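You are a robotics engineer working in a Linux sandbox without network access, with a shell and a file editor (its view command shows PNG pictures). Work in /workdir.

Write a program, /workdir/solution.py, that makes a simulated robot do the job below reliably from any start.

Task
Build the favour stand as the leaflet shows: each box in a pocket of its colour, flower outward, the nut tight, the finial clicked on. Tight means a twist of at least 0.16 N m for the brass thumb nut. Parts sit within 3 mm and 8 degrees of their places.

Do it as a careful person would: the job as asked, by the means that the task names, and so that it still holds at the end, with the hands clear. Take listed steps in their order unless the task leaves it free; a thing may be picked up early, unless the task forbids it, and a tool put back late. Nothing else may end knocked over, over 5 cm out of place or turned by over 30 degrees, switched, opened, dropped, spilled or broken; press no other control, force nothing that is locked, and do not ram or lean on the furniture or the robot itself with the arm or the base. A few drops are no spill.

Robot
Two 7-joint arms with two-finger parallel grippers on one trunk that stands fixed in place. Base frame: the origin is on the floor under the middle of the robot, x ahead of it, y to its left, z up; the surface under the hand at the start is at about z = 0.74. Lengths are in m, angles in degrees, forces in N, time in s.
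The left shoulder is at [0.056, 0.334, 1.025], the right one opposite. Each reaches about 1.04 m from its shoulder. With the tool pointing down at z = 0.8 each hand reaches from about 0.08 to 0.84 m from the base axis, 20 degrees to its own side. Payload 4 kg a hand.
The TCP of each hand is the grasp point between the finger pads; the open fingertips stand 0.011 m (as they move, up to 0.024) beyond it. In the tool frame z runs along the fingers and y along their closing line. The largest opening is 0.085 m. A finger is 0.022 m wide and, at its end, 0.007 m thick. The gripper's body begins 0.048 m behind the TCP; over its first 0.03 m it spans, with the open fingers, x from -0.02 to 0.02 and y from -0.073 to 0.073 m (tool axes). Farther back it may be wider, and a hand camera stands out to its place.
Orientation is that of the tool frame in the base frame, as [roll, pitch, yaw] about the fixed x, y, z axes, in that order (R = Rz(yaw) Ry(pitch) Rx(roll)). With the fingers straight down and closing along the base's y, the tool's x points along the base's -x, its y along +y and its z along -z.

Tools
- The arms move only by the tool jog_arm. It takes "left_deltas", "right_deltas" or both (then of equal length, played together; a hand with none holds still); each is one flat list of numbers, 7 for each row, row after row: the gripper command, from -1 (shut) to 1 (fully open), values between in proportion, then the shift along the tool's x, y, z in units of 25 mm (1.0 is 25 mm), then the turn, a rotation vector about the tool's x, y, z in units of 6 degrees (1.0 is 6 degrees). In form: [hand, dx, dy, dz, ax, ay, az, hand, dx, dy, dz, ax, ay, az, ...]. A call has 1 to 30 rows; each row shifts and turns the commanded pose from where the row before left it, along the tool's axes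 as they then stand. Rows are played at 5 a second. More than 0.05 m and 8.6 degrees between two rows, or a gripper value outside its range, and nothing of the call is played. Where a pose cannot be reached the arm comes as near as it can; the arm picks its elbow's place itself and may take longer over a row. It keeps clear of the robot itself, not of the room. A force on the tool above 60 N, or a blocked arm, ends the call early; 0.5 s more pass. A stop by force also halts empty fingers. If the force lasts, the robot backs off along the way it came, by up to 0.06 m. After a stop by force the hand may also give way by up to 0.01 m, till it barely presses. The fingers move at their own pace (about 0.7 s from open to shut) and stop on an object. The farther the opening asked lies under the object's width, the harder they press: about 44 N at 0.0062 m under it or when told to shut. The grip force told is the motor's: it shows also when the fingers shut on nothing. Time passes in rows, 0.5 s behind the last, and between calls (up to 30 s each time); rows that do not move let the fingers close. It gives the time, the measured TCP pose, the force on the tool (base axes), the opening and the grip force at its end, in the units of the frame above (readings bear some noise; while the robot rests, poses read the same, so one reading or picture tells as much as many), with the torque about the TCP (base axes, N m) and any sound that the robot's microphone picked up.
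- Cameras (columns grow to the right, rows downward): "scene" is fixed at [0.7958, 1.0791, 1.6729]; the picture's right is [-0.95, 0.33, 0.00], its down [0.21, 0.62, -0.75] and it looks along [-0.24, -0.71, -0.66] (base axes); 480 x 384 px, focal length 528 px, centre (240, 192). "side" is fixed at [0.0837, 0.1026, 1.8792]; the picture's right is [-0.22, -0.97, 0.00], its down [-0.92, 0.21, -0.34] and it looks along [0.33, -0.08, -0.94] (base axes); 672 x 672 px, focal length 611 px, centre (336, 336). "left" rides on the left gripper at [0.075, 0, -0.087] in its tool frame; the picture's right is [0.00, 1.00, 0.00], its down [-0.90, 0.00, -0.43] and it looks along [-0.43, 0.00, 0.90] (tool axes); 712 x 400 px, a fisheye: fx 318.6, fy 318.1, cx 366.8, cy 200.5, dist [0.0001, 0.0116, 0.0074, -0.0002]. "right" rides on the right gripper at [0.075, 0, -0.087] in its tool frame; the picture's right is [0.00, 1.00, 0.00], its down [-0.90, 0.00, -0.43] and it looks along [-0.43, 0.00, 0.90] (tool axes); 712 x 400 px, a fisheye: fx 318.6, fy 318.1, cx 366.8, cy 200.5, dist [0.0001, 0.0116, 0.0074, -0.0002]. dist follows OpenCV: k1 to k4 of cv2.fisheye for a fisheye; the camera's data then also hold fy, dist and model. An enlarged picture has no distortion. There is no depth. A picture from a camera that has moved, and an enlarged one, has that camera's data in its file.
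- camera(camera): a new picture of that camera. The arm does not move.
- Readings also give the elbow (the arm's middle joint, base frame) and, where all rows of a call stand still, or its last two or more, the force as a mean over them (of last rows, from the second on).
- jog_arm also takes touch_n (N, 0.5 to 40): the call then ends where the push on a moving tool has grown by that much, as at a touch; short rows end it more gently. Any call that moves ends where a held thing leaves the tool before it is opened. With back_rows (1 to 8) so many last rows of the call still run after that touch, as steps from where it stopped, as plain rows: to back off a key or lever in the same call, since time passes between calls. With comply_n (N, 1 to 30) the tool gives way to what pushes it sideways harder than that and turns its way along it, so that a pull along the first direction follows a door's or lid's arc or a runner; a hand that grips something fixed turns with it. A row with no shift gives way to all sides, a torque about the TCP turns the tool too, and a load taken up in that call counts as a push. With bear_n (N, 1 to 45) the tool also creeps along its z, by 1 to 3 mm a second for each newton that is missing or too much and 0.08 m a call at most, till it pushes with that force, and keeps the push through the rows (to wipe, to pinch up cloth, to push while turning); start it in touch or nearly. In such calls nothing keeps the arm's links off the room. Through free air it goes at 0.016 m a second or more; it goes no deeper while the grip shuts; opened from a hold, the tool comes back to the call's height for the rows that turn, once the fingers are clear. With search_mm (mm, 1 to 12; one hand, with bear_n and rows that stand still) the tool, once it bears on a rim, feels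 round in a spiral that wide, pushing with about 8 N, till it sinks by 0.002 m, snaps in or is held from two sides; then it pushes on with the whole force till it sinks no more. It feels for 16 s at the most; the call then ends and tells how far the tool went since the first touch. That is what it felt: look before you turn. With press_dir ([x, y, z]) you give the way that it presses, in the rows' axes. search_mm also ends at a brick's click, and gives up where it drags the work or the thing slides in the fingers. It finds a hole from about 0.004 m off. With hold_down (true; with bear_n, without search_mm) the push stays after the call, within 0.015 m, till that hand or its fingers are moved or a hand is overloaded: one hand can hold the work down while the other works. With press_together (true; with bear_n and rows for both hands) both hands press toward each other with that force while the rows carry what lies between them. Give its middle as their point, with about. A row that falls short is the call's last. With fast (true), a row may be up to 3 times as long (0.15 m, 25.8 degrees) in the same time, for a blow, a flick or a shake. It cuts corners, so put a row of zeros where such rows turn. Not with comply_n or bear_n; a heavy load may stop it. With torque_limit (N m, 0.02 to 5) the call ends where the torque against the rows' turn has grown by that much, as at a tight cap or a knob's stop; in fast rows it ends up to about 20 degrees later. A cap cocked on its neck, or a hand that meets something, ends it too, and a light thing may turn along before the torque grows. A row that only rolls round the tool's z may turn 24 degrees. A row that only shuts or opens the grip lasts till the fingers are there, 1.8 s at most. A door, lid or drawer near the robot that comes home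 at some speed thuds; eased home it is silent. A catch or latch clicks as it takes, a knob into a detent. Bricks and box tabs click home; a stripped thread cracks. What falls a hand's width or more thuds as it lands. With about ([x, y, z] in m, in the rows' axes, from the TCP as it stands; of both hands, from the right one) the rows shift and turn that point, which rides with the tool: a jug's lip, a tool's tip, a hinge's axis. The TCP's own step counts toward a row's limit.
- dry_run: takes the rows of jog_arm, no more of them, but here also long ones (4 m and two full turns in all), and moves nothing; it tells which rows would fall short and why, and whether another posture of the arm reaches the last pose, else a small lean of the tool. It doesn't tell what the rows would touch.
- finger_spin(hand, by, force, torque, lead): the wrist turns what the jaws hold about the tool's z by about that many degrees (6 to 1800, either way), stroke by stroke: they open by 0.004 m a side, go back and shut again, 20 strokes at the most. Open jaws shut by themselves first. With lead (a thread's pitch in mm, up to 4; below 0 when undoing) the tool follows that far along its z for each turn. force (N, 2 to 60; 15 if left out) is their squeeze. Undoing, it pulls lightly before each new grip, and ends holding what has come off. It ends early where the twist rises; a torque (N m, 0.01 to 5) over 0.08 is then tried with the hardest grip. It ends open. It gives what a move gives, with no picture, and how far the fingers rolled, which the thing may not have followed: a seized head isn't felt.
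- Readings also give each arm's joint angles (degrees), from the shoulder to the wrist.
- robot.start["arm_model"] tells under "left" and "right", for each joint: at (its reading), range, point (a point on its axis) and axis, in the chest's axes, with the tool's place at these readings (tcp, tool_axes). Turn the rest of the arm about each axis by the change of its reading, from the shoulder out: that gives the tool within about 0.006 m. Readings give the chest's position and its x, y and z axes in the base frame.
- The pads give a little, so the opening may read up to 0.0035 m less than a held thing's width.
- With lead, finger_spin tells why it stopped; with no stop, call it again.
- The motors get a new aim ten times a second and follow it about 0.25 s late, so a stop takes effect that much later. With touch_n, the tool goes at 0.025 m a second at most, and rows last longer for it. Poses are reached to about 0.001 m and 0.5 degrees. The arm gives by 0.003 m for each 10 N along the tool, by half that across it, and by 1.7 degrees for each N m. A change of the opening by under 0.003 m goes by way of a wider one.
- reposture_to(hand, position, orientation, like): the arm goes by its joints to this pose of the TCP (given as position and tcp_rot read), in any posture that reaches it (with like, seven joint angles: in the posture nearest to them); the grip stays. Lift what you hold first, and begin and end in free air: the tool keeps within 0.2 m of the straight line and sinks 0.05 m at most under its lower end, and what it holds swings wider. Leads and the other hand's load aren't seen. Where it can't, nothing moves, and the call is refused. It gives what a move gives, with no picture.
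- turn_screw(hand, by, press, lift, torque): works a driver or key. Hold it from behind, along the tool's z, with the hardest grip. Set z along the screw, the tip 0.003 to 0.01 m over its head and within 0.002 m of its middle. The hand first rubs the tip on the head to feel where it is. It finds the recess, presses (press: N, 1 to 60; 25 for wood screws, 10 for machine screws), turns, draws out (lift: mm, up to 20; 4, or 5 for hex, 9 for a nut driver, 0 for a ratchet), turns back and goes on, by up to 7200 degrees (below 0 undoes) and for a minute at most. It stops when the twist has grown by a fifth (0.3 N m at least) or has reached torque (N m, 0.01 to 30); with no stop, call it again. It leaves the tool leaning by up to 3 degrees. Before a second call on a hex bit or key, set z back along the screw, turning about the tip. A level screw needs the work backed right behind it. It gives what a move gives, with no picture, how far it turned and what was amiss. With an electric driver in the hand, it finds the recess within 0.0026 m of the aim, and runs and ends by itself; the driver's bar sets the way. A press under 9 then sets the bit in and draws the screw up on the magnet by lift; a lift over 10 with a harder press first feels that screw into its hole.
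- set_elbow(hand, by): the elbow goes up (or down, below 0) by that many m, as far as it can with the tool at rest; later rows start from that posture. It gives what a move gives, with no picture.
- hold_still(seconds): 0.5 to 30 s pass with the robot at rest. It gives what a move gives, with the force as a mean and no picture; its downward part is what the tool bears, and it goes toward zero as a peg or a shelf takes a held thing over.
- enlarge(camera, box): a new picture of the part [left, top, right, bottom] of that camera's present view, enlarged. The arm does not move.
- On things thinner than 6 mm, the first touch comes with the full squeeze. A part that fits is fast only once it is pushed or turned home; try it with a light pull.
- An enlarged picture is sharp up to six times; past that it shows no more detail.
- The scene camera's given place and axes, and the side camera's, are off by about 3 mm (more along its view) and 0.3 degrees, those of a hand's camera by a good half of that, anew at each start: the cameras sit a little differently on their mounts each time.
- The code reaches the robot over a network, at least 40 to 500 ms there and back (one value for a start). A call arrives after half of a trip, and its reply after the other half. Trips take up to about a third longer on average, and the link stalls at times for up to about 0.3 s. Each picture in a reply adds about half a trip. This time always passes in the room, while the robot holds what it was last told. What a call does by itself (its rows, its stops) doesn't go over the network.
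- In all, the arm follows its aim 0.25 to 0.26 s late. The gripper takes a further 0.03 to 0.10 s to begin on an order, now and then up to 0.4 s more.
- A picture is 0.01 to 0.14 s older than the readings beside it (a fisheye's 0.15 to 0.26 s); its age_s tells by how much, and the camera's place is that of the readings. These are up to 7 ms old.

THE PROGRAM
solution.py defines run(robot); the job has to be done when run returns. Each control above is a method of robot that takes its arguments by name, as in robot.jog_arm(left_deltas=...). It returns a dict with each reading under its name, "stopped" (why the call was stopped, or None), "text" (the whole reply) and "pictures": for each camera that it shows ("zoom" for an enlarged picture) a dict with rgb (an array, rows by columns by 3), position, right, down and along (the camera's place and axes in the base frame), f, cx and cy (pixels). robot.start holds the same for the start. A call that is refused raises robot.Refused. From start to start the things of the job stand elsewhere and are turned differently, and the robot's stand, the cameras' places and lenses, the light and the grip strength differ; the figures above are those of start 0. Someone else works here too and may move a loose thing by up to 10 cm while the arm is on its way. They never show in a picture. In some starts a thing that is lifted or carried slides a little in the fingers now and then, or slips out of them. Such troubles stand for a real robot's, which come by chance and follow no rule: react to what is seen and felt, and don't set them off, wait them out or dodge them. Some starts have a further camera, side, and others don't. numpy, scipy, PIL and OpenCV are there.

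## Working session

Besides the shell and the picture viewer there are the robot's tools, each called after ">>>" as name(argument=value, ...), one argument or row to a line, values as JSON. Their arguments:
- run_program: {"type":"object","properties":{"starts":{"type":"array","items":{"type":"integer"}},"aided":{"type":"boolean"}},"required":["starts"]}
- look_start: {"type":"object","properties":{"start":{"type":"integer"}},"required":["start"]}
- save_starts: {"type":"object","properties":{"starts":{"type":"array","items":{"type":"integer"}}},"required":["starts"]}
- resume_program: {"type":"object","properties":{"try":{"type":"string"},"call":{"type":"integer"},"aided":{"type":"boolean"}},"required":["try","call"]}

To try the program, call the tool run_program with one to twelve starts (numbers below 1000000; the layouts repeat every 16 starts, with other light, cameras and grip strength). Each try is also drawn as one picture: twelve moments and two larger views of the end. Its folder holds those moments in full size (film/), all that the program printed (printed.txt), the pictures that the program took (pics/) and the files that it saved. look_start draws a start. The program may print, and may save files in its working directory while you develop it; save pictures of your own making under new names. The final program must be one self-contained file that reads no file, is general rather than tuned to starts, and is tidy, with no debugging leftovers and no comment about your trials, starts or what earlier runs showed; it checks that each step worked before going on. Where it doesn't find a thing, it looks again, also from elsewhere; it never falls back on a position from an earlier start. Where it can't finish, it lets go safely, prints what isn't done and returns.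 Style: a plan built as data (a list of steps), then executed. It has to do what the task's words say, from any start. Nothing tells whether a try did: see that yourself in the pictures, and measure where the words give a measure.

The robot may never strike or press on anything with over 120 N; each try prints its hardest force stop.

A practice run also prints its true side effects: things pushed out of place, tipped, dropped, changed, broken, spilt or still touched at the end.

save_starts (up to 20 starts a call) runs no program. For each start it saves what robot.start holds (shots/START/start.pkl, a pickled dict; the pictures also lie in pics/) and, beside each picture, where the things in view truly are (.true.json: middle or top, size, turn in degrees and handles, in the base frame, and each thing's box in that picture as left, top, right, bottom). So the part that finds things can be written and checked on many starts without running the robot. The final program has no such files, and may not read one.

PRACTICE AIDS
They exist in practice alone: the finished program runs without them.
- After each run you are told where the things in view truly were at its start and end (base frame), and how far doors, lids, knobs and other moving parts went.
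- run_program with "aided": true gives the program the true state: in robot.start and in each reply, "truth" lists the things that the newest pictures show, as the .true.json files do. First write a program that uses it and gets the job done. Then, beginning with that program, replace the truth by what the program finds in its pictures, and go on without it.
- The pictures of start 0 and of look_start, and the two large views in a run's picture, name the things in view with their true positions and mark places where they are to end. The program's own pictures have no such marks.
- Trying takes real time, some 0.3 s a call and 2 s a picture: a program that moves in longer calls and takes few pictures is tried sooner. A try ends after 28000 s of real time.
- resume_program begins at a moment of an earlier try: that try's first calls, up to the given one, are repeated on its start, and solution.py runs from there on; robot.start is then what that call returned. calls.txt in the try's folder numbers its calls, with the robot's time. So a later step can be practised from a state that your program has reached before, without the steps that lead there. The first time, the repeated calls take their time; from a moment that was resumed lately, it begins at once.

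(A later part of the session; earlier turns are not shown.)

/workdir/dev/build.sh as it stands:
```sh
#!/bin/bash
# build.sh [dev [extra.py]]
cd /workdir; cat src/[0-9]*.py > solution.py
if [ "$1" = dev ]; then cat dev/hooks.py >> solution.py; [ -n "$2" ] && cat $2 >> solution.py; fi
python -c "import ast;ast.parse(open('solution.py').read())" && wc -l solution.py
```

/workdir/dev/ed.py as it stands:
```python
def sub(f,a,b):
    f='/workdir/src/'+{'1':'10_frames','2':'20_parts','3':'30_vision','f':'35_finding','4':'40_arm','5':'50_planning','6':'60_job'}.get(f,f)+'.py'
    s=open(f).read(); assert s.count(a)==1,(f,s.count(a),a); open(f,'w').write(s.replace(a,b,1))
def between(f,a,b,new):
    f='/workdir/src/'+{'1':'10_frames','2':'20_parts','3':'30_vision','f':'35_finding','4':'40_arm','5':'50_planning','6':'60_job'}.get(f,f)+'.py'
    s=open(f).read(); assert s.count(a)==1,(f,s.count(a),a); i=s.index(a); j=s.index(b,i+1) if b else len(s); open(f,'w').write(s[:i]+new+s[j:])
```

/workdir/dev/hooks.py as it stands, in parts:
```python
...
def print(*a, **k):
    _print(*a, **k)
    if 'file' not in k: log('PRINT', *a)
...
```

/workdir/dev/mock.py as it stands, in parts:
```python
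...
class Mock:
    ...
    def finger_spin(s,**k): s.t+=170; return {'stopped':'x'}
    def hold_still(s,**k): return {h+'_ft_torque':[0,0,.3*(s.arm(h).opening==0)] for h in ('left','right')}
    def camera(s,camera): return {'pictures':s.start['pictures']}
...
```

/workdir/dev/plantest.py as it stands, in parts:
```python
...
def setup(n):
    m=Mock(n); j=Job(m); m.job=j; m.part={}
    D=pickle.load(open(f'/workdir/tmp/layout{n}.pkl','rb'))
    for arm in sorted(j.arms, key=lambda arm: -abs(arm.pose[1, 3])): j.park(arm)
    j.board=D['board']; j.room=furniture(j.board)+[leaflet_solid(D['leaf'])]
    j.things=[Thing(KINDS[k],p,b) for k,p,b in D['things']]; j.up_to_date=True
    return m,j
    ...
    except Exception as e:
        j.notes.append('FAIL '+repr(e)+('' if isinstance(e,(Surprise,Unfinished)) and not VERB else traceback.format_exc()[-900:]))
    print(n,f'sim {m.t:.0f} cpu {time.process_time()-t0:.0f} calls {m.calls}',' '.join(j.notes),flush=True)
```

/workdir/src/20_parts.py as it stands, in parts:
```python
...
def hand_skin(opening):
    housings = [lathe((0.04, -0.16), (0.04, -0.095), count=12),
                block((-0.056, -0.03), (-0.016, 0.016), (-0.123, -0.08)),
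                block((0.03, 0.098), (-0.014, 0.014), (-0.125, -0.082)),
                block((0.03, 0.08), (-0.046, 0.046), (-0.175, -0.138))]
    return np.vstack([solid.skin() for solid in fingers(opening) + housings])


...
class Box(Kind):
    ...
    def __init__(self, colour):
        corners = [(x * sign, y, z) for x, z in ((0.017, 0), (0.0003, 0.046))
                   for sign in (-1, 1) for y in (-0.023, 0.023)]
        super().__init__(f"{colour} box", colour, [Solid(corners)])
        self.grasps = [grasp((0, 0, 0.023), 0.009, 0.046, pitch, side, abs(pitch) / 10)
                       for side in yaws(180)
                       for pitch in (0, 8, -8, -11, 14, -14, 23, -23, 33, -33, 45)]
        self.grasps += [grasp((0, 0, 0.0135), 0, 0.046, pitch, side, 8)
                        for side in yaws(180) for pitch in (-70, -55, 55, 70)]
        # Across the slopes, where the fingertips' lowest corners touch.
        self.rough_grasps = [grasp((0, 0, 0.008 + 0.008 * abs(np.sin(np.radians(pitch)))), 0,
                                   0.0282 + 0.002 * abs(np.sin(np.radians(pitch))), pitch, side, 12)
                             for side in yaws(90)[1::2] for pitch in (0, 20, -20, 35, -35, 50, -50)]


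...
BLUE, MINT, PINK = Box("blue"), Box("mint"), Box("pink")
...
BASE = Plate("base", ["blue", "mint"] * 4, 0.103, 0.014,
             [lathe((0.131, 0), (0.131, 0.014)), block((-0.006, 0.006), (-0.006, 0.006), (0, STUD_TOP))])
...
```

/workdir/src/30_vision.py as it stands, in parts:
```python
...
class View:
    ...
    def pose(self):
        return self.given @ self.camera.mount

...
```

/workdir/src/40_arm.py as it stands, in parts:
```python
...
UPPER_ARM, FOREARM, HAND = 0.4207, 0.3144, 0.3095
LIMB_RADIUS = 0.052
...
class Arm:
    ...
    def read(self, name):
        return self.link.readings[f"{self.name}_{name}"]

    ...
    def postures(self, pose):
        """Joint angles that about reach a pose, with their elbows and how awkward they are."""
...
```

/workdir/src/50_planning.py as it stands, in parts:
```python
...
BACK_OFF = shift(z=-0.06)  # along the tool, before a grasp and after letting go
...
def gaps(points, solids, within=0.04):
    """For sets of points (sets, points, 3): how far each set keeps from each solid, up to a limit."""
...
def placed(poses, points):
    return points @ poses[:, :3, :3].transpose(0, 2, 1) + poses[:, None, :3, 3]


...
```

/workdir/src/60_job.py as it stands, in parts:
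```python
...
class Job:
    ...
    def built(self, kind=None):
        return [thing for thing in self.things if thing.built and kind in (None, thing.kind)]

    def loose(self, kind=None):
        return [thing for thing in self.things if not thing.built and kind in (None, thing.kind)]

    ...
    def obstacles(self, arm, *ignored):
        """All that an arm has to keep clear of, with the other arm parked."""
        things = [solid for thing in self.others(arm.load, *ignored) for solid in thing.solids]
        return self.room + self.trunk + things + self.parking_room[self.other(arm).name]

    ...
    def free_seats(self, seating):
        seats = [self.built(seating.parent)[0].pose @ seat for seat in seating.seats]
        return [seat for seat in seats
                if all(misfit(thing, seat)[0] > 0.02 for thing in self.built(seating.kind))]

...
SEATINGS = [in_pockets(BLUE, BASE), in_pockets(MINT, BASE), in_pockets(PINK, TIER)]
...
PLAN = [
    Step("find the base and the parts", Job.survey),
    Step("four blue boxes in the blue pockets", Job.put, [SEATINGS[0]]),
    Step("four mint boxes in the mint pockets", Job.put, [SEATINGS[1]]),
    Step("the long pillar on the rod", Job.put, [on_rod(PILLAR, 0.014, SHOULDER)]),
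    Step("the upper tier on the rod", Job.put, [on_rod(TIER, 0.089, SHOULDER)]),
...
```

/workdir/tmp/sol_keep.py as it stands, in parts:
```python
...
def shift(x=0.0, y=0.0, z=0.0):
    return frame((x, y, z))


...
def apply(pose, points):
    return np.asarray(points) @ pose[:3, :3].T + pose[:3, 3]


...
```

```bash
cd /workdir && sed -i "s/def hold_still(s,\*\*k): return {h+/def hold_still(s,**k): return {'stopped':None}|{h+/" dev/mock.py && sed -i 's/traceback.format_exc()\[-900:\]/traceback.format_exc()[-900*VERB-1:]/' dev/plantest.py && cat > tmp/p5.py <<'EOF'
import sys; sys.argv=['x']
exec(open('/workdir/dev/plantest.py').read().split("if __name__")[0])
m,j=setup(5); j.notes=[]
try:
    for step in PLAN[1:3]: step.action(j,*step.arguments)
except Surprise as e: print(e)
print(j.board, j.built(BASE)[0].pose[:3,3]); 
seat=j.free_seats(SEATINGS[1])[0]; print(seat)
print([ (t.kind.name,t.middle) for t in j.loose()])
print('leaf',j.room[-1].corners[[0,1,4,5]])
for arm in j.arms:
    obs=j.obstacles(arm)
    for gi,g in enumerate(MINT.grasps):
        tool=seat@g.pose; poses=[shift(z=0.065)@tool,tool,shift(z=0.03)@tool,tool@BACK_OFF]
        opts=[arm.postures(p) for p in poses]
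        if not all(opts): print(arm.name,gi,'out of reach',[round(norm(apply(p,(0,0,-HAND))-arm.shoulder),3) for p in poses]); continue
        gp=gaps(placed(np.array(poses),hand_skin(0.056)),obs); k=np.unravel_index(gp.argmin(),gp.shape)
        limbs=np.hstack([arm.limbs(p,o[1][:7]) for p,o in zip(poses,opts)]); gl=gaps(limbs,obs,0.12)-LIMB_RADIUS
        print(arm.name,gi,'post',np.array([o[2] for o in opts]).max(0).min().round(1),'hand',gp.min().round(4),k[0],obs[k[1]].centre,'limb',gl.min(1).max().round(3),obs[gl[3].argmin()].centre)
EOF
dev/py tmp/p5.py 2>&1 | cut -c1-400
```

```text
no way was found to bring the mint box to its place
[0.544 0.036 0.   ] [0.65  0.043 0.748]
[[ 0.863  0.505  0.     0.739]
 [-0.505  0.863  0.    -0.009]
 [ 0.    -0.     1.     0.762]
 [ 0.     0.     0.     1.   ]]
[('upper tier', array([ 0.61 , -0.23 ,  0.762])), ('nut', array([ 0.468, -0.495,  0.745])), ('mint box', array([0.37 , 0.184, 0.767])), ('pink box', array([ 0.362, -0.229,  0.766])), ('pink box', array([ 0.497, -0.361,  0.771])), ('pink box', array([ 0.436, -0.145,  0.771])), ('pink box', array([ 0.392, -0.01 ,  0.771])), ('finial', array([ 0.386, -0.064,  0.763])), ('long pillar', array([ 0.742, 
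leaf [[ 0.817 -0.109  0.74 ]
 [ 0.867  0.359  0.74 ]
 [ 0.967 -0.124  1.01 ]
 [ 1.016  0.343  1.01 ]]
left 0 out of reach [np.float64(0.773), np.float64(0.763), np.float64(0.767), np.float64(0.772)]
left 1 out of reach [np.float64(0.816), np.float64(0.807), np.float64(0.811), np.float64(0.824)]
left 2 out of reach [np.float64(0.728), np.float64(0.719), np.float64(0.722), np.float64(0.719)]
left 3 post 8.1 hand -0.0014 1 [0.65  0.043 0.838] limb 0.016 [0.65  0.043 0.838]
left 4 out of reach [np.float64(0.848), np.float64(0.84), np.float64(0.843), np.float64(0.861)]
left 5 post 4.8 hand -0.0045 3 [0.65  0.043 0.838] limb 0.007 [0.65  0.043 0.838]
left 6 out of reach [np.float64(0.893), np.float64(0.886), np.float64(0.889), np.float64(0.915)]
left 7 post 1.8 hand -0.0052 3 [0.65  0.043 0.838] limb -0.019 [0.65  0.043 0.838]
left 8 out of reach [np.float64(0.939), np.float64(0.934), np.float64(0.936), np.float64(0.97)]
left 9 post 2.2 hand -0.0023 1 [0.65  0.043 0.838] limb -0.043 [0.65  0.043 0.838]
left 10 out of reach [np.float64(0.987), np.float64(0.986), np.float64(0.986), np.float64(1.029)]
left 11 out of reach [np.float64(0.773), np.float64(0.763), np.float64(0.767), np.float64(0.772)]
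left 12 out of reach [np.float64(0.728), np.float64(0.719), np.float64(0.722), np.float64(0.719)]
left 13 out of reach [np.float64(0.816), np.float64(0.807), np.float64(0.811), np.float64(0.824)]
left 14 out of reach [np.float64(0.832), np.float64(0.824), np.float64(0.827), np.float64(0.842)]
left 15 post 0.6 hand 0.0045 3 [0.65  0.043 0.838] limb 0.007 [0.65  0.043 0.838]
left 16 out of reach [np.float64(0.848), np.float64(0.84), np.float64(0.843), np.float64(0.861)]
left 17 post 0.0 hand -0.0052 3 [0.65  0.043 0.838] limb -0.019 [0.65  0.043 0.838]
left 18 out of reach [np.float64(0.893), np.float64(0.886), np.float64(0.889), np.float64(0.915)]
left 19 post 2.2 hand -0.0055 1 [0.65  0.043 0.838] limb -0.043 [0.65  0.043 0.838]
left 20 out of reach [np.float64(0.939), np.float64(0.934), np.float64(0.936), np.float64(0.97)]
left 21 post 2.5 hand -0.0052 1 [0.65  0.043 0.838] limb -0.036 [0.65  0.043 0.838]
left 22 post 2.2 hand -0.0235 1 [0.544 0.036 0.724] limb -0.016 [0.561 0.095 0.785]
left 23 post 0.7 hand -0.0064 1 [0.65  0.043 0.755] limb -0.008 [0.65  0.043 0.838]
left 24 out of reach [np.float64(1.029), np.float64(1.031), np.float64(1.03), np.float64(1.079)]
left 25 out of reach [np.float64(1.072), np.float64(1.078), np.float64(1.074), np.float64(1.131)]
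left 26 out of reach [np.float64(1.072), np.float64(1.078), np.float64(1.074), np.float64(1.131)]
left 27 out of reach [np.float64(1.029), np.float64(1.031), np.float64(1.03), np.float64(1.079)]
left 28 post 0.7 hand -0.0031 1 [0.65  0.043 0.838] limb -0.008 [0.65  0.043 0.838]
left 29 post 0.0 hand -0.0045 1 [0.65  0.043 0.755] limb -0.016 [0.561 0.095 0.785]
right 0 out of reach [np.float64(0.765), np.float64(0.756), np.float64(0.76), np.float64(0.765)]
right 1 out of reach [np.float64(0.791), np.float64(0.781), np.float64(0.785), np.float64(0.795)]
right 2 out of reach [np.float64(0.741), np.float64(0.731), np.float64(0.735), np.float64(0.736)]
right 3 out of reach [np.float64(0.732), np.float64(0.722), np.float64(0.726), np.float64(0.725)]
right 4 out of reach [np.float64(0.809), np.float64(0.801), np.float64(0.804), np.float64(0.817)]
right 5 post 5.3 hand -0.0045 3 [0.65  0.043 0.838] limb 0.007 [0.65  0.043 0.838]
right 6 out of reach [np.float64(0.838), np.float64(0.831), np.float64(0.833), np.float64(0.852)]
right 7 post 1.0 hand -0.0052 3 [0.65  0.043 0.838] limb -0.019 [0.65  0.043 0.838]
right 8 out of reach [np.float64(0.868), np.float64(0.863), np.float64(0.864), np.float64(0.889)]
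right 9 post 0.0 hand -0.0023 1 [0.65  0.043 0.838] limb -0.043 [0.65  0.043 0.838]
right 10 out of reach [np.float64(0.901), np.float64(0.9), np.float64(0.9), np.float64(0.931)]
right 11 out of reach [np.float64(0.765), np.float64(0.756), np.float64(0.76), np.float64(0.765)]
right 12 out of reach [np.float64(0.741), np.float64(0.731), np.float64(0.735), np.float64(0.736)]
right 13 out of reach [np.float64(0.791), np.float64(0.781), np.float64(0.785), np.float64(0.795)]
right 14 out of reach [np.float64(0.8), np.float64(0.791), np.float64(0.795), np.float64(0.806)]
right 15 post 5.3 hand 0.0045 3 [0.65  0.043 0.838] limb 0.007 [0.65  0.043 0.838]
right 16 out of reach [np.float64(0.809), np.float64(0.801), np.float64(0.804), np.float64(0.817)]
right 17 post 1.0 hand -0.0052 3 [0.65  0.043 0.838] limb -0.019 [0.65  0.043 0.838]
right 18 out of reach [np.float64(0.838), np.float64(0.831), np.float64(0.833), np.float64(0.852)]
right 19 post 0.0 hand -0.0055 1 [0.65  0.043 0.838] limb -0.043 [0.65  0.043 0.838]
right 20 out of reach [np.float64(0.868), np.float64(0.863), np.float64(0.864), np.float64(0.889)]
right 21 post 0.0 hand -0.0052 1 [0.65  0.043 0.838] limb -0.036 [0.65  0.043 0.838]
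right 22 post 0.1 hand -0.0235 1 [0.544 0.036 0.724] limb -0.016 [0.561 0.095 0.785]
right 23 post 0.0 hand -0.0064 1 [0.65  0.043 0.755] limb -0.008 [0.65  0.043 0.838]
right 24 out of reach [np.float64(0.931), np.float64(0.933), np.float64(0.932), np.float64(0.969)]
right 25 out of reach [np.float64(0.964), np.float64(0.971), np.float64(0.967), np.float64(1.012)]
right 26 out of reach [np.float64(0.964), np.float64(0.971), np.float64(0.967), np.float64(1.012)]
right 27 out of reach [np.float64(0.931), np.float64(0.933), np.float64(0.932), np.float64(0.969)]
right 28 post 0.0 hand -0.0031 1 [0.65  0.043 0.838] limb -0.008 [0.65  0.043 0.838]
right 29 post 0.1 hand -0.0045 1 [0.65  0.043 0.755] limb -0.016 [0.561 0.095 0.785]
```

>>> look_start(
  start=5,
)

```text
t: 0.0
left_position: [0.4082, 0.2117, 1.0907]
left_tcp_rot: [-180.0, 0.0, 180.0]
left_contact_force: [0.3, 0.6, 0.5]
left_ft_torque: [0.01, 0.01, 0.0]
left_gripper_width: 0.0852
left_gripper_force: 0.0
left_joint angles: [1.2, 8.7, -20.6, 89.4, 3.1, 82.5, 158.0]
left_elbow: [0.1213, 0.336, 1.4396]
right_position: [0.515, -0.1729, 1.034]
right_tcp_rot: [180.0, 0.0, -180.0]
right_contact_force: [0.0, -0.2, -0.7]
right_ft_torque: [0.0, -0.01, 0.01]
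right_gripper_width: 0.0851
right_gripper_force: 0.0
right_joint angles: [-8.3, 31.5, -47.2, 76.3, 22.8, 81.8, 142.3]
right_elbow: [0.2716, -0.3689, 1.3857]
chest position: [-0.0001, -0.0, 1.0249]
chest axes: [[1.0, 0.0, 0.0], [0.0, 1.0, 0.0], [0.0, 0.0, 1.0]]
pictures: runs/018_start5/pics/000_scene.png, runs/018_start5/pics/000_right.png, runs/018_start5/pics/000_left.png, runs/018_start5/pics/000_side.png
```

View /workdir/runs/018_start5/pics/000_side.png

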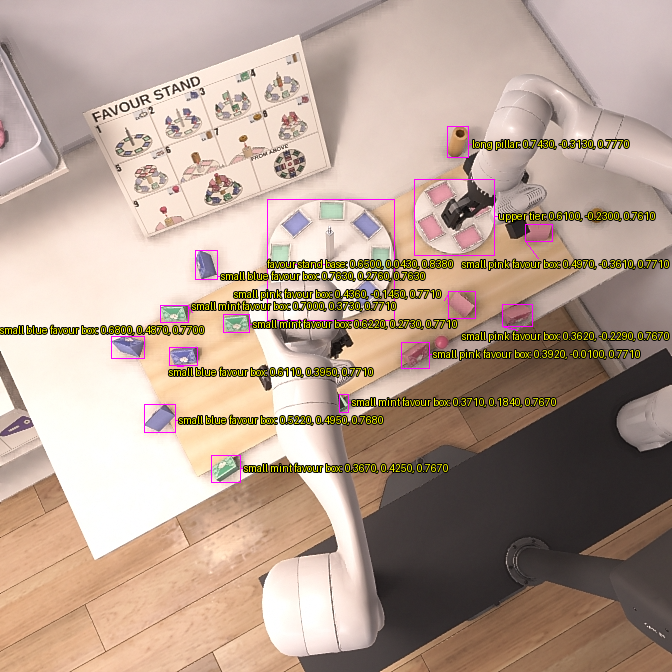

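```bash
cd /workdir && cat > tmp/ed1.py <<'EOF'
from ed import *
sub('2','(0, 8, -8, -11, 14, -14, 23, -23, 33, -33, 45)','(0, 7, -7, 11, -11, 15, -15, 23, -23, 33, -33, 45)')
EOF
dev/py tmp/ed1.py; (dev/py dev/plantest.py 0 1 2 3 4 5 6 7 > tmp/pt_a.txt 2>&1 & dev/py dev/plantest.py 8 9 10 11 12 13 14 15 > tmp/pt_b.txt 2>&1; wait); cat tmp/pt_a.txt tmp/pt_b.txt | cut -c1-330; dev/build.sh dev
```

```text
The nut holds a twist of 0.30 N m.
0 sim 719 cpu 20 calls 243 bluL13:2 bluL12:1 bluL1:3 bluL12:6 minR12:3 minL14:2 minL1:2 minL22:5 pilR0:2 tieR0:1 colR0:3 nutR0:6 pinR2:2 pinL0:2 pinL13:2 pinL15:4 finR0:1
The nut holds a twist of 0.30 N m.
1 sim 768 cpu 33 calls 263 bluL12:3 bluL12:6 bluL13:6 bluL11:10 minL12:1 minL1:3 minR1:3 minL22:4 pilR0:2 tieR3:1 colR0:5 nutR0:6 pinR20:3 pinR20:4 pinL12:2 pinL10:16>RELAY pinL0:2 finL1:7
The nut holds a twist of 0.30 N m.
2 sim 737 cpu 22 calls 246 bluL12:1 bluL14:1 bluL12:3 bluL12:2 minL12:3 minL12:4 minL12:10 minL9:9 pilL0:3 tieL2:2 colL0:2 nutR0:10 pinR12:2 pinR2:2 pinR12:3 pinL1:4 finL1:5
The nut holds a twist of 0.30 N m.
3 sim 738 cpu 25 calls 246 bluL14:2 bluL12:1 bluL12:3 bluL12:1 minR12:2 minL14:2 minL3:3 minL12:6 pilR0:3 tieR4:1 colR0:2 nutR0:6 pinR12:1 pinR0:2 pinR14:4 pinL12:1 finL0:1
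The nut holds a twist of 0.30 N m.
4 sim 736 cpu 31 calls 247 bluL12:1 bluL12:2 bluL1:5 bluR15:5 minL12:1 minL14:3 minL14:2 minL18:3 pilR0:2 tieR0:1 colR0:2 nutR0:6 pinR12:4 pinR2:1 pinR12:5 pinR6:6 finR0:2
The nut holds a twist of 0.30 N m.
5 sim 776 cpu 24 calls 257 bluL13:2 bluL13:3 bluL12:1 bluL12:4 minL15:6 minL3:2 minL16:2 minL18:6 pilR0:2 tieR5:1 colR0:2 nutR1:13 pinL0:7 pinR17:5 pinL13:12 pinL21:15>RELAY pinL12:3 finL1:5
   !! jog out of reach 0.0023951875001222644 [  11.   72. -110.   42.   93.  116.  174.]
The nut holds a twist of 0.30 N m.
6 sim 789 cpu 24 calls 266 bluL13:2 bluL12:1 bluL1:2 bluL33:14>RELAY bluL12:2 minL13:2 minL12:2 minL1:2 minL30:23>RELAY minL12:2 pilR1:12 tieR0:1 colR0:1 nutR1:10 pinL4:5 pinL17:6 pinR0:1 pinR22:7 finR1:4
The nut holds a twist of 0.30 N m.
7 sim 743 cpu 28 calls 248 bluL12:1 bluL12:1 bluL14:2 bluL12:2 minR14:3 minL14:2 minL1:2 minL14:2 pilR0:2 tieR2:1 colR1:11 nutR0:6 pinR0:2 pinR12:3 pinR5:4 pinL0:5 finR1:6
The nut holds a twist of 0.30 N m.
8 sim 754 cpu 18 calls 251 bluR13:10 bluR26:17 bluL1:2 bluL18:4 minR13:2 minR1:3 minL3:2 minL16:2 pilR0:3 tieR5:1 colR0:1 nutR0:12 pinR13:4 pinR2:3 pinR5:3 pinR20:10 finR0:1
The nut holds a twist of 0.30 N m.
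9 sim 733 cpu 23 calls 248 bluL12:1 bluL1:3 bluL12:2 bluL1:3 minL12:3 minL1:3 minR3:9 minL13:10 pilR0:2 tieR0:1 colR0:5 nutR0:7 pinR12:3 pinL0:1 pinL12:6 pinL14:8 finL0:10
The nut holds a twist of 0.30 N m.
10 sim 754 cpu 26 calls 261 bluL12:1 bluL12:1 bluL1:3 bluL13:3 minL12:4 minL14:7 minL12:10 minR12:8 pilR1:9 tieR3:1 colR0:6 nutR1:13 pinR13:3 pinR0:2 pinR13:5 pinR10:8>RELAY pinR0:2 finR0:2
The nut holds a twist of 0.30 N m.
11 sim 751 cpu 20 calls 259 bluR12:1 bluR12:4 bluL12:1 bluL13:2>RELAY bluR12:2 minR1:3 minR12:4 minR22:14 minL14:2 pilR0:2 tieR5:1 colR0:2 nutR0:7 pinR12:3 pinR0:1 pinR0:4 pinR0:3 finR0:3
The nut holds a twist of 0.30 N m.
12 sim 752 cpu 29 calls 248 bluR14:2 bluL12:2 bluL18:7 bluL13:8 minL12:1 minL12:2 minL1:3 minL1:5 pilR0:2 tieR1:1 colR0:3 nutR0:6 pinR12:3 pinR6:5 pinR20:6 pinR6:12 finR1:5
The nut holds a twist of 0.30 N m.
13 sim 729 cpu 27 calls 245 bluL12:1 bluL12:1 bluL12:4 bluL1:3 minL1:3 minL12:1 minL12:1 minL20:4 pilR1:9 tieR1:1 colR0:1 nutR0:9 pinR2:2 pinL0:2 pinL0:2 pinR20:4 finR0:1
The nut holds a twist of 0.30 N m.
14 sim 776 cpu 30 calls 249 bluL14:2 bluL12:2 bluR1:3 bluL20:9 minR12:3 minR12:5 minL12:11 minR15:7 pilR0:1 tieR5:1 colR0:2 nutR1:17 pinL5:4 pinR2:3 pinR12:3 pinR6:7 finR0:2
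The nut holds a twist of 0.30 N m.
15 sim 719 cpu 28 calls 243 bluL12:1 bluL12:4 bluL18:3 bluL12:3 minL12:1 minL12:1 minL12:3 minL1:3 pilR1:11 tieR1:0 colR0:6 nutR0:6 pinR12:2 pinR16:2 pinL18:2 pinL15:3 finL0:2
1995 solution.py
```

>>> run_program(
  starts=[34,36,37,38,39,40],
)

```text
start 34: the program ran to its end; ended at 1834 s after 790 calls; force stops 0; side effects: none; picture: runs/019_start34/film.png
truly, at the start (base frame, m): favour stand base middle [0.465, 0.04, 0.838], turned -90.0 degrees; upper tier middle [0.621, -0.242, 0.76], turned 158.0 degrees; long pillar middle [0.337, -0.329, 0.785], turned 166.0 degrees; short collar middle [0.434, -0.38, 0.768], turned -155.0 degrees; small blue favour box middle [0.426, 0.354, 0.771], turned 67.0 degrees; small mint favour box middle [0.41, 0.522, 0.763], turned 160.0 degrees; small blue favour box middle [0.596, 0.522, 0.763], turned 76.0 degrees; small mint favour box middle [0.321, 0.385, 0.771], turned -10.0 degrees; small blue favour box middle [0.563, 0.445, 0.771], turned 49.0 degrees; small mint favour box middle [0.335, 0.479, 0.771], turned -43.0 degrees; small blue favour box middle [0.529, 0.298, 0.771], turned 91.0 degrees; small mint favour box middle [0.264, 0.275, 0.768], turned 130.0 degrees; small pink favour box middle [0.275, -0.01, 0.769], turned 154.0 degrees; small pink favour box middle [0.647, -0.079, 0.763], turned -2.0 degrees; small pink favour box middle [0.497, -0.462, 0.763], turned 146.0 degrees; small pink favour box middle [0.351, -0.169, 0.771], turned -68.0 degrees
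truly, at the end (base frame, m): favour stand base middle [0.465, 0.04, 0.838], turned -90.0 degrees; upper tier middle [0.464, 0.04, 0.85], turned 89.0 degrees; long pillar middle [0.465, 0.04, 0.799], turned 168.0 degrees; short collar middle [0.465, 0.04, 0.883], turned -158.0 degrees; small blue favour box middle [0.568, 0.039, 0.785], turned 90.0 degrees; small mint favour box middle [0.39, -0.033, 0.785], turned -45.0 degrees; small blue favour box middle [0.465, 0.144, 0.785], turned 179.0 degrees; small mint favour box middle [0.538, -0.034, 0.785], turned 45.0 degrees; small blue favour box middle [0.464, -0.064, 0.785], turned 0.0 degrees; small mint favour box middle [0.392, 0.114, 0.785], turned -136.0 degrees; small blue favour box middle [0.361, 0.041, 0.785], turned -91.0 degrees; small mint favour box middle [0.538, 0.113, 0.785], turned 135.0 degrees; small pink favour box middle [0.272, -0.01, 0.769], turned 156.0 degrees; small pink favour box middle [0.647, -0.079, 0.763], turned -2.0 degrees; small pink favour box middle [0.497, -0.462, 0.763], turned 146.0 degrees; small pink favour box middle [0.351, -0.169, 0.771], turned -68.0 degrees
Looking again: the blue box has left the fingers.
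Looking again: the nut is not down and tight.
Looking again: the nut is not down and tight.
Looking again: the nut is not down and tight.
Looking again: the nut is not down and tight.
Looking again: the nut is not down and tight.
Looking again: the nut is not down and tight.
Looking again: the nut is not down and tight.
Looking again: the nut is not down and tight.
Looking again: the nut is not down and tight.
Looking again: the nut is not down and tight.
Looking again: the nut is not down and tight.
Not done: the nut tight; four pink boxes in the pink pockets; the finial clicked on; a last look, and the hands clear.

start 36: the program ran to its end; ended at 1746 s after 797 calls; force stops 0; side effects: none; picture: runs/019_start36/film.png
truly, at the start (base frame, m): favour stand base middle [0.415, -0.06, 0.838], turned -90.0 degrees; upper tier middle [0.541, -0.306, 0.761], turned 179.0 degrees; long pillar middle [0.582, -0.552, 0.777], turned 155.0 degrees; short collar middle [0.309, -0.267, 0.768], turned 11.0 degrees; small blue favour box middle [0.236, 0.28, 0.771], turned 173.0 degrees; small mint favour box middle [0.541, 0.33, 0.771], turned 37.0 degrees; small blue favour box middle [0.611, 0.04, 0.763], turned 35.0 degrees; small mint favour box middle [0.347, 0.342, 0.771], turned 79.0 degrees; small blue favour box middle [0.544, 0.178, 0.771], turned 84.0 degrees; small mint favour box middle [0.282, 0.396, 0.768], turned 113.0 degrees; small blue favour box middle [0.463, 0.32, 0.771], turned -6.0 degrees; small mint favour box middle [0.236, 0.082, 0.771], turned 39.0 degrees; small pink favour box middle [0.263, 0.169, 0.771], turned -127.0 degrees; small pink favour box middle [0.395, -0.357, 0.771], turned -127.0 degrees;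 small pink favour box middle [0.223, -0.031, 0.768], turned -76.0 degrees; small pink favour box middle [0.432, -0.587, 0.763], turned 179.0 degrees
truly, at the end (base frame, m): favour stand base middle [0.415, -0.06, 0.838], turned -90.0 degrees; upper tier middle [0.415, -0.059, 0.85], turned -180.0 degrees; long pillar middle [0.416, -0.06, 0.799], turned -102.0 degrees; short collar middle [0.415, -0.06, 0.883], turned -39.0 degrees; small blue favour box middle [0.313, -0.06, 0.785], turned -91.0 degrees; small mint favour box middle [0.488, 0.013, 0.785], turned 135.0 degrees; small blue favour box middle [0.415, -0.163, 0.785], turned 0.0 degrees; small mint favour box middle [0.344, 0.013, 0.785], turned -136.0 degrees; small blue favour box middle [0.519, -0.06, 0.785], turned 90.0 degrees; small mint favour box middle [0.342, -0.133, 0.785], turned -46.0 degrees; small blue favour box middle [0.415, 0.042, 0.785], turned -179.0 degrees; small mint favour box middle [0.488, -0.133, 0.785], turned 45.0 degrees; small pink favour box middle [0.263, 0.169, 0.771], turned -127.0 degrees; small pink favour box middle [0.395, -0.357, 0.771], turned -127.0 degrees; small pink favour box middle [0.22, -0.031, 0.768], turned -80.0 degrees; small pink favour box middle [0.432, -0.587, 0.763], turned 179.0 degrees
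Looking again: the mint box is not where it was.
Looking again: the nut is not down and tight.
Looking again: the nut is not down and tight.
Looking again: the nut is not down and tight.
Looking again: the nut is not down and tight.
Looking again: the nut is not down and tight.
Looking again: the nut is not down and tight.
Looking again: the nut is not down and tight.
Looking again: the nut is not down and tight.
Looking again: the nut is not down and tight.
Looking again: the nut is not down and tight.
Looking again: the nut is not down and tight.
Not done: the nut tight; four pink boxes in the pink pockets; the finial clicked on; a last look, and the hands clear.

start 37: the program ran to its end; ended at 1969 s after 792 calls; force stops 0; side effects: none; picture: runs/019_start37/film.png
truly, at the start (base frame, m): favour stand base middle [0.65, 0.043, 0.838], turned 15.0 degrees; upper tier middle [0.61, -0.23, 0.761], turned -90.0 degrees; long pillar middle [0.743, -0.313, 0.777], turned -104.0 degrees; short collar middle [0.615, -0.376, 0.768], turned -2.0 degrees; small blue favour box middle [0.68, 0.487, 0.77], turned 42.0 degrees; small mint favour box middle [0.622, 0.273, 0.771], turned -113.0 degrees; small blue favour box middle [0.763, 0.276, 0.763], turned 170.0 degrees; small mint favour box middle [0.371, 0.184, 0.767], turned -89.0 degrees; small blue favour box middle [0.522, 0.495, 0.768], turned 105.0 degrees; small mint favour box middle [0.367, 0.425, 0.767], turned 95.0 degrees; small blue favour box middle [0.611, 0.395, 0.771], turned -113.0 degrees; small mint favour box middle [0.7, 0.373, 0.771], turned -117.0 degrees; small pink favour box middle [0.392, -0.01, 0.771], turned -84.0 degrees; small pink favour box middle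 [0.497, -0.361, 0.771], turned 64.0 degrees; small pink favour box middle [0.436, -0.145, 0.771], turned 19.0 degrees; small pink favour box middle [0.362, -0.229, 0.767], turned -99.0 degrees
truly, at the end (base frame, m): favour stand base middle [0.652, 0.042, 0.838], turned 14.0 degrees; upper tier middle [0.652, 0.042, 0.85], turned -82.0 degrees; long pillar middle [0.652, 0.043, 0.799], turned -66.0 degrees; short collar middle [0.652, 0.042, 0.883], turned 179.0 degrees; small blue favour box middle [0.627, 0.142, 0.785], turned -166.0 degrees; small mint favour box middle [0.565, 0.095, 0.785], turned -121.0 degrees; small blue favour box middle [0.553, 0.017, 0.785], turned -76.0 degrees; small mint favour box middle [0.739, -0.011, 0.785], turned 59.0 degrees; small blue favour box middle [0.751, 0.067, 0.785], turned 104.0 degrees; small mint favour box middle [0.704, 0.13, 0.785], turned 149.0 degrees; small blue favour box middle [0.677, -0.058, 0.785], turned 14.0 degrees; small mint favour box middle [0.6, -0.046, 0.785], turned -31.0 degrees; small pink favour box middle [0.392, -0.01, 0.771], turned -84.0 degrees; small pink favour box middle [0.497, -0.361, 0.771], turned 64.0 degrees; small pink favour box middle [0.436, -0.145, 0.771], turned 19.0 degrees; small pink favour box middle [0.361, -0.229, 0.766], turned -98.0 degrees
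Looking again: the fingers did not close on the nut as expected.
Looking again: the nut is not down and tight.
Looking again: the nut is not down and tight.
Looking again: the nut is not down and tight.
Looking again: the nut is not down and tight.
Looking again: the nut is not down and tight.
Looking again: the nut is not down and tight.
Looking again: the nut is not down and tight.
Looking again: the nut is not down and tight.
Looking again: the nut is not down and tight.
Looking again: the nut is not down and tight.
Looking again: the nut is not down and tight.
Not done: the nut tight; four pink boxes in the pink pockets; the finial clicked on; a last look, and the hands clear.

start 38: the program ran to its end; ended at 1544 s after 708 calls; force stops 0; side effects: none; picture: runs/019_start38/film.png
truly, at the start (base frame, m): favour stand base middle [0.615, 0.04, 0.838], turned -90.0 degrees; upper tier middle [0.691, -0.232, 0.761], turned 70.0 degrees; long pillar middle [0.625, -0.447, 0.756], turned -6.0 degrees; short collar middle [0.512, -0.128, 0.768], turned -167.0 degrees; small blue favour box middle [0.83, 0.231, 0.763], turned -172.0 degrees; small mint favour box middle [0.461, 0.269, 0.771], turned -30.0 degrees; small blue favour box middle [0.446, 0.502, 0.767], turned -75.0 degrees; small mint favour box middle [0.54, 0.451, 0.771], turned -93.0 degrees; small blue favour box middle [0.6, 0.46, 0.771], turned 142.0 degrees; small mint favour box middle [0.765, 0.445, 0.769], turned 168.0 degrees; small blue favour box middle [0.676, 0.358, 0.771], turned -162.0 degrees; small mint favour box middle [0.754, 0.328, 0.771], turned 121.0 degrees; small pink favour box middle [0.423, 0.381, 0.769], turned -129.0 degrees; small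 pink favour box middle [0.415, -0.291, 0.768], turned -163.0 degrees; small pink favour box middle [0.535, -0.265, 0.771], turned -7.0 degrees; small pink favour box middle [0.414, -0.224, 0.767], turned -84.0 degrees
truly, at the end (base frame, m): favour stand base middle [0.615, 0.04, 0.838], turned -90.0 degrees; upper tier middle [0.615, 0.04, 0.85], turned 84.0 degrees; long pillar middle [0.614, 0.04, 0.799], turned 97.0 degrees; short collar middle [0.615, 0.041, 0.883], turned 91.0 degrees; small blue favour box middle [0.615, 0.144, 0.785], turned 180.0 degrees; small mint favour box middle [0.542, -0.033, 0.785], turned -45.0 degrees; small blue favour box middle [0.512, 0.04, 0.785], turned -90.0 degrees; small mint favour box middle [0.687, 0.112, 0.785], turned 135.0 degrees; small blue favour box middle [0.718, 0.039, 0.785], turned 89.0 degrees; small mint favour box middle [0.541, 0.113, 0.785], turned -135.0 degrees; small blue favour box middle [0.615, -0.064, 0.785], turned 0.0 degrees; small mint favour box middle [0.688, -0.032, 0.785], turned 45.0 degrees; small pink favour box middle [0.421, 0.381, 0.768], turned -128.0 degrees; small pink favour box middle [0.413, -0.291, 0.767], turned -165.0 degrees; small pink favour box middle [0.535, -0.265, 0.771], turned -7.0 degrees; small pink favour box middle [0.413, -0.224, 0.767], turned -86.0 degrees
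Looking again: the nut did not go in.
Looking again: the nut is not down and tight.
Looking again: the stand is not where it was.
Looking again: the stand is not where it was.
Looking again: the stand is not where it was.
Looking again: the nut is not down and tight.
Looking again: the nut is not down and tight.
Looking again: the nut is not down and tight.
Looking again: the nut is not down and tight.
Looking again: the stand is not where it was.
Looking again: the stand is not where it was.
Looking again: the stand is not where it was.
Not done: the nut tight; four pink boxes in the pink pockets; the finial clicked on; a last look, and the hands clear.

start 39: the program ran to its end; ended at 1878 s after 797 calls; force stops 0; side effects: none; picture: runs/019_start39/film.png
truly, at the start (base frame, m): favour stand base middle [0.465, -0.06, 0.838], turned -90.0 degrees; upper tier middle [0.51, -0.33, 0.761], turned -90.0 degrees; long pillar middle [0.382, -0.258, 0.785], turned 123.0 degrees; short collar middle [0.634, -0.512, 0.755], turned -120.0 degrees; small blue favour box middle [0.486, 0.429, 0.763], turned 100.0 degrees; small mint favour box middle [0.683, -0.117, 0.763], turned -171.0 degrees; small blue favour box middle [0.456, 0.326, 0.771], turned 86.0 degrees; small mint favour box middle [0.346, 0.428, 0.763], turned 143.0 degrees; small blue favour box middle [0.621, 0.135, 0.768], turned -31.0 degrees; small mint favour box middle [0.546, 0.353, 0.771], turned 55.0 degrees; small blue favour box middle [0.292, -0.089, 0.771], turned 122.0 degrees; small mint favour box middle [0.363, 0.158, 0.771], turned -42.0 degrees; small pink favour box middle [0.557, 0.235, 0.771], turned -44.0 degrees; small pink favour box middle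 [0.382, -0.583, 0.763], turned 110.0 degrees; small pink favour box middle [0.267, -0.202, 0.768], turned 54.0 degrees; small pink favour box middle [0.394, -0.41, 0.771], turned 94.0 degrees
truly, at the end (base frame, m): favour stand base middle [0.465, -0.06, 0.838], turned -90.0 degrees; upper tier middle [0.465, -0.06, 0.85], turned -90.0 degrees; long pillar middle [0.466, -0.06, 0.799], turned 167.0 degrees; short collar middle [0.465, -0.06, 0.883], turned -77.0 degrees; small blue favour box middle [0.363, -0.059, 0.785], turned -90.0 degrees; small mint favour box middle [0.538, 0.012, 0.785], turned 135.0 degrees; small blue favour box middle [0.464, -0.162, 0.785], turned 0.0 degrees; small mint favour box middle [0.392, -0.133, 0.785], turned -45.0 degrees; small blue favour box middle [0.466, 0.044, 0.785], turned 179.0 degrees; small mint favour box middle [0.538, -0.134, 0.785], turned 45.0 degrees; small blue favour box middle [0.568, -0.061, 0.785], turned 89.0 degrees; small mint favour box middle [0.393, 0.013, 0.785], turned -135.0 degrees; small pink favour box middle [0.557, 0.235, 0.771], turned -44.0 degrees; small pink favour box middle [0.382, -0.583, 0.763], turned 110.0 degrees; small pink favour box middle [0.265, -0.202, 0.768], turned 55.0 degrees; small pink favour box middle [0.394, -0.41, 0.771], turned 94.0 degrees
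Looking again: the nut is not down and tight.
Looking again: the nut is not down and tight.
Looking again: the nut is not down and tight.
Looking again: the nut is not down and tight.
Looking again: the nut is not down and tight.
Looking again: the nut is not down and tight.
Looking again: the nut is not down and tight.
Looking again: the nut is not down and tight.
Looking again: the nut is not down and tight.
Looking again: the nut is not down and tight.
Looking again: the nut is not down and tight.
Looking again: the nut is not down and tight.
Not done: the nut tight; four pink boxes in the pink pockets; the finial clicked on; a last look, and the hands clear.

start 40: the program ran to its end; ended at 2019 s after 843 calls; force stops 0; side effects: none; picture: runs/019_start40/film.png
truly, at the start (base frame, m): favour stand base middle [0.657, -0.096, 0.838], turned 85.0 degrees; upper tier middle [0.593, -0.369, 0.761], turned -90.0 degrees; long pillar middle [0.383, -0.608, 0.777], turned 42.0 degrees; short collar middle [0.434, -0.488, 0.768], turned 20.0 degrees; small blue favour box middle [0.651, 0.103, 0.771], turned -144.0 degrees; small mint favour box middle [0.597, 0.212, 0.771], turned -177.0 degrees; small blue favour box middle [0.712, 0.255, 0.77], turned -118.0 degrees; small mint favour box middle [0.39, 0.003, 0.771], turned 145.0 degrees; small blue favour box middle [0.569, 0.32, 0.771], turned -70.0 degrees; small mint favour box middle [0.585, 0.396, 0.763], turned -105.0 degrees; small blue favour box middle [0.492, 0.149, 0.771], turned -39.0 degrees; small mint favour box middle [0.403, 0.2, 0.771], turned -21.0 degrees; small pink favour box middle [0.376, -0.08, 0.769], turned 105.0 degrees; small pink favour box middle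 [0.802, -0.468, 0.763], turned -110.0 degrees; small pink favour box middle [0.64, -0.541, 0.771], turned -100.0 degrees; small pink favour box middle [0.486, -0.573, 0.767], turned -147.0 degrees
truly, at the end (base frame, m): favour stand base middle [0.657, -0.096, 0.838], turned 84.0 degrees; upper tier middle [0.657, -0.097, 0.85], turned -5.0 degrees; long pillar middle [0.658, -0.096, 0.799], turned 135.0 degrees; short collar middle [0.657, -0.096, 0.883], turned -14.0 degrees; small blue favour box middle [0.555, -0.086, 0.785], turned -96.0 degrees; small mint favour box middle [0.591, -0.016, 0.785], turned -141.0 degrees; small blue favour box middle [0.667, 0.007, 0.785], turned 174.0 degrees; small mint favour box middle [0.737, -0.03, 0.785], turned 129.0 degrees; small blue favour box middle [0.647, -0.199, 0.785], turned -6.0 degrees; small mint favour box middle [0.578, -0.161, 0.785], turned -51.0 degrees; small blue favour box middle [0.76, -0.106, 0.785], turned 84.0 degrees; small mint favour box middle [0.722, -0.176, 0.785], turned 39.0 degrees; small pink favour box middle [0.372, -0.08, 0.768], turned 100.0 degrees; small pink favour box middle [0.802, -0.468, 0.763], turned -110.0 degrees; small pink favour box middle [0.64, -0.541, 0.771], turned -100.0 degrees; small pink favour box middle [0.486, -0.574, 0.767], turned -148.0 degrees
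Looking again: the short collar did not go in.
Looking again: the nut is not down and tight.
Looking again: the nut is not down and tight.
Looking again: the nut is not down and tight.
Looking again: the nut is not down and tight.
Looking again: the nut is not down and tight.
Looking again: the nut is not down and tight.
Looking again: the nut is not down and tight.
Looking again: the nut is not down and tight.
Looking again: the nut is not down and tight.
Looking again: the nut is not down and tight.
Looking again: the nut is not down and tight.
Not done: the nut tight; four pink boxes in the pink pockets; the finial clicked on; a last look, and the hands clear.
```

```bash
cd /workdir; grep -n "PRINT" runs/019_start39/log.txt | head -2; L=$(grep -n "PRINT" runs/019_start39/log.txt | head -1 | cut -d: -f1); sed -n "$((L-26)),$((L))p" runs/019_start39/log.txt | cut -c1-330
```

```text
394:712 PRINT Looking again: the nut is not down and tight.
448:822 PRINT Looking again: the nut is not down and tight.
505    fit base 13 [65] d [-0.36, 0.46, -0.0] [-0.0, -0.0, -0.0] sup 0.78 154
507    . 244 hold r   [0.4659, -0.06, 0.9759]   [31, 27, -3, 83, 1, 68, 70] F [-0.2, 0.7, 0.2] Tz -0.02 w 0.0455 0.1  
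508    . 245 hold r   [0.4659, -0.06, 0.9759]   [31, 27, -3, 83, 1, 68, 70] F [0.5, -0.3, -0.1] Tz 0.02 w 0.0455 0.0  
511    . 246 jog_ r 4 {'touch_n': 5} [0.4654, -0.0609, 0.9366]   [32, 29, -1, 87, 1, 62, 71] F [-0.3, 0.0, -0.8] Tz 0.01 w 0.0451 0.1  
512    . 247 jog_ r 1  [0.4653, -0.0609, 0.9365]   [32, 29, -1, 87, 1, 62, 71] F [-1.1, 0.8, -1.2] Tz 0.0 w 0.029 4.8  
517    . 248 jog_ r 15 {'bear_n': 4, 'torque_limit': 0.1} [0.4649, -0.0594, 0.9351]   [58, 33, 39, 89, -22, 65, -88] F [-1.9, 0.9, 3.6] Tz 0.02 w 0.0291 6.3  
579    . 249 fing r   [0.4651, -0.0599, 0.9332]   [70, 41, 64, 89, -38, 73, -175] F [-0.4, -0.3, -0.8] Tz 0.01 w 0.0443 0.1  {'fingers rolled': 820.0, 'strokes': 6}
638    . 250 fing r   [0.465, -0.06, 0.9319]   [70, 41, 63, 89, -38, 73, -175] F [-0.2, 0.5, 0.4] Tz 0.03 w 0.0443 0.1  {'fingers rolled': 720.0, 'strokes': 5}
691    . 251 fing r   [0.4653, -0.0601, 0.9306]   [47, 30, 21, 89, -11, 62, -57] F [0.0, -0.3, 0.2] Tz -0.03 w 0.0443 0.1 the twist at the wrist rose to the torque asked for {'fingers rolled': 446.0, 'strokes': 5}
692    . 252 jog_ r 1  [0.4653, -0.0601, 0.9306]   [47, 30, 21, 89, -11, 62, -57] F [0.7, 0.2, -0.2] Tz 0.03 w 0.0292 22.9  
695    . 253 jog_ r 30 {'torque_limit': 0.24} [0.4652, -0.06, 0.9306]   [47, 30, 21, 89, -11, 62, -58] F [0.5, 0.2, 0.0] Tz -0.02 w 0.0292 23.5 stopped in row 7 (right hand): the torque grew by the amount asked; the commanded pose is  
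696    . 254 hold r   [0.4652, -0.06, 0.9306]   [47, 30, 21, 89, -11, 62, -58] F [0.3, 0.0, 0.2] Tz 0.0 w 0.0292 23.0  
697    . 255 hold r   [0.4652, -0.06, 0.9306]   [47, 30, 21, 89, -11, 62, -58] F [-0.3, 0.2, -0.4] Tz 0.0 w 0.0292 23.1  
699    . 256 jog_ r 30 {'torque_limit': np.float64(0.24)} [0.4651, -0.0601, 0.9306]   [47, 30, 21, 89, -11, 62, -58] F [0.6, 0.0, 0.7] Tz 0.05 w 0.0292 23.0 stopped in row 6 (right hand): the torque grew by the amount asked; the commanded pose is  
701    . 257 hold r   [0.4651, -0.0601, 0.9306]   [47, 30, 21, 89, -11, 62, -58] F [0.4, -0.5, 0.0] Tz 0.04 w 0.0292 22.7  
702    . 258 hold r   [0.4651, -0.0601, 0.9306]   [47, 30, 21, 89, -11, 62, -58] F [-0.4, 0.7, 0.4] Tz 0.04 w 0.0292 23.6  
703    . 259 jog_ r 30 {'torque_limit': np.float64(0.19999999999999998)} [0.4651, -0.0601, 0.9306]   [47, 30, 21, 89, -11, 62, -58] F [0.3, 0.4, 1.2] Tz 0.08 w 0.0292 23.0 stopped in row 4 (right hand): the torque grew by the amount asked; the commanded pose is  
705    . 260 hold r   [0.4651, -0.0601, 0.9306]   [47, 30, 21, 89, -11, 62, -58] F [0.1, -0.4, 0.3] Tz 0.07 w 0.0292 22.8  
706    . 261 hold r   [0.4651, -0.0601, 0.9306]   [47, 30, 21, 89, -11, 62, -58] F [0.5, -0.8, 0.1] Tz 0.07 w 0.0292 23.0  
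707    . 262 jog_ r 30 {'torque_limit': np.float64(0.16999999999999998)} [0.4651, -0.0601, 0.9306]   [47, 30, 21, 89, -11, 62, -58] F [0.1, 0.0, 0.6] Tz 0.03 w 0.0292 22.7 stopped in row 4 (right hand): the torque grew by the amount asked; the commanded pose is  
709    . 263 hold r   [0.4651, -0.0601, 0.9306]   [47, 30, 21, 89, -11, 62, -58] F [0.1, 0.0, 1.3] Tz 0.02 w 0.0292 23.7  
710    . 264 hold r   [0.4651, -0.0601, 0.9306]   [47, 30, 21, 89, -11, 62, -58] F [-0.1, -0.6, 0.1] Tz 0.06 w 0.0292 22.9  
711    . 265 jog_ r 1  [0.4651, -0.0601, 0.9306]   [47, 30, 21, 89, -11, 62, -58] F [0.5, 0.5, 0.5] Tz -0.01 w 0.0457 0.1  
712    . 266 jog_ r 4  [0.4646, -0.0604, 0.9897]   [47, 27, 21, 83, -9, 71, -59] F [-0.6, -0.2, 0.0] Tz -0.01 w 0.0453 0.1  
712    pic 66 tighten
712    fit nut 1 [66] d [-0.57, -0.19, 2.15] [1.4, 0.8, 0.5] sup 0.81 29
712 PRINT Looking again: the nut is not down and tight.
```

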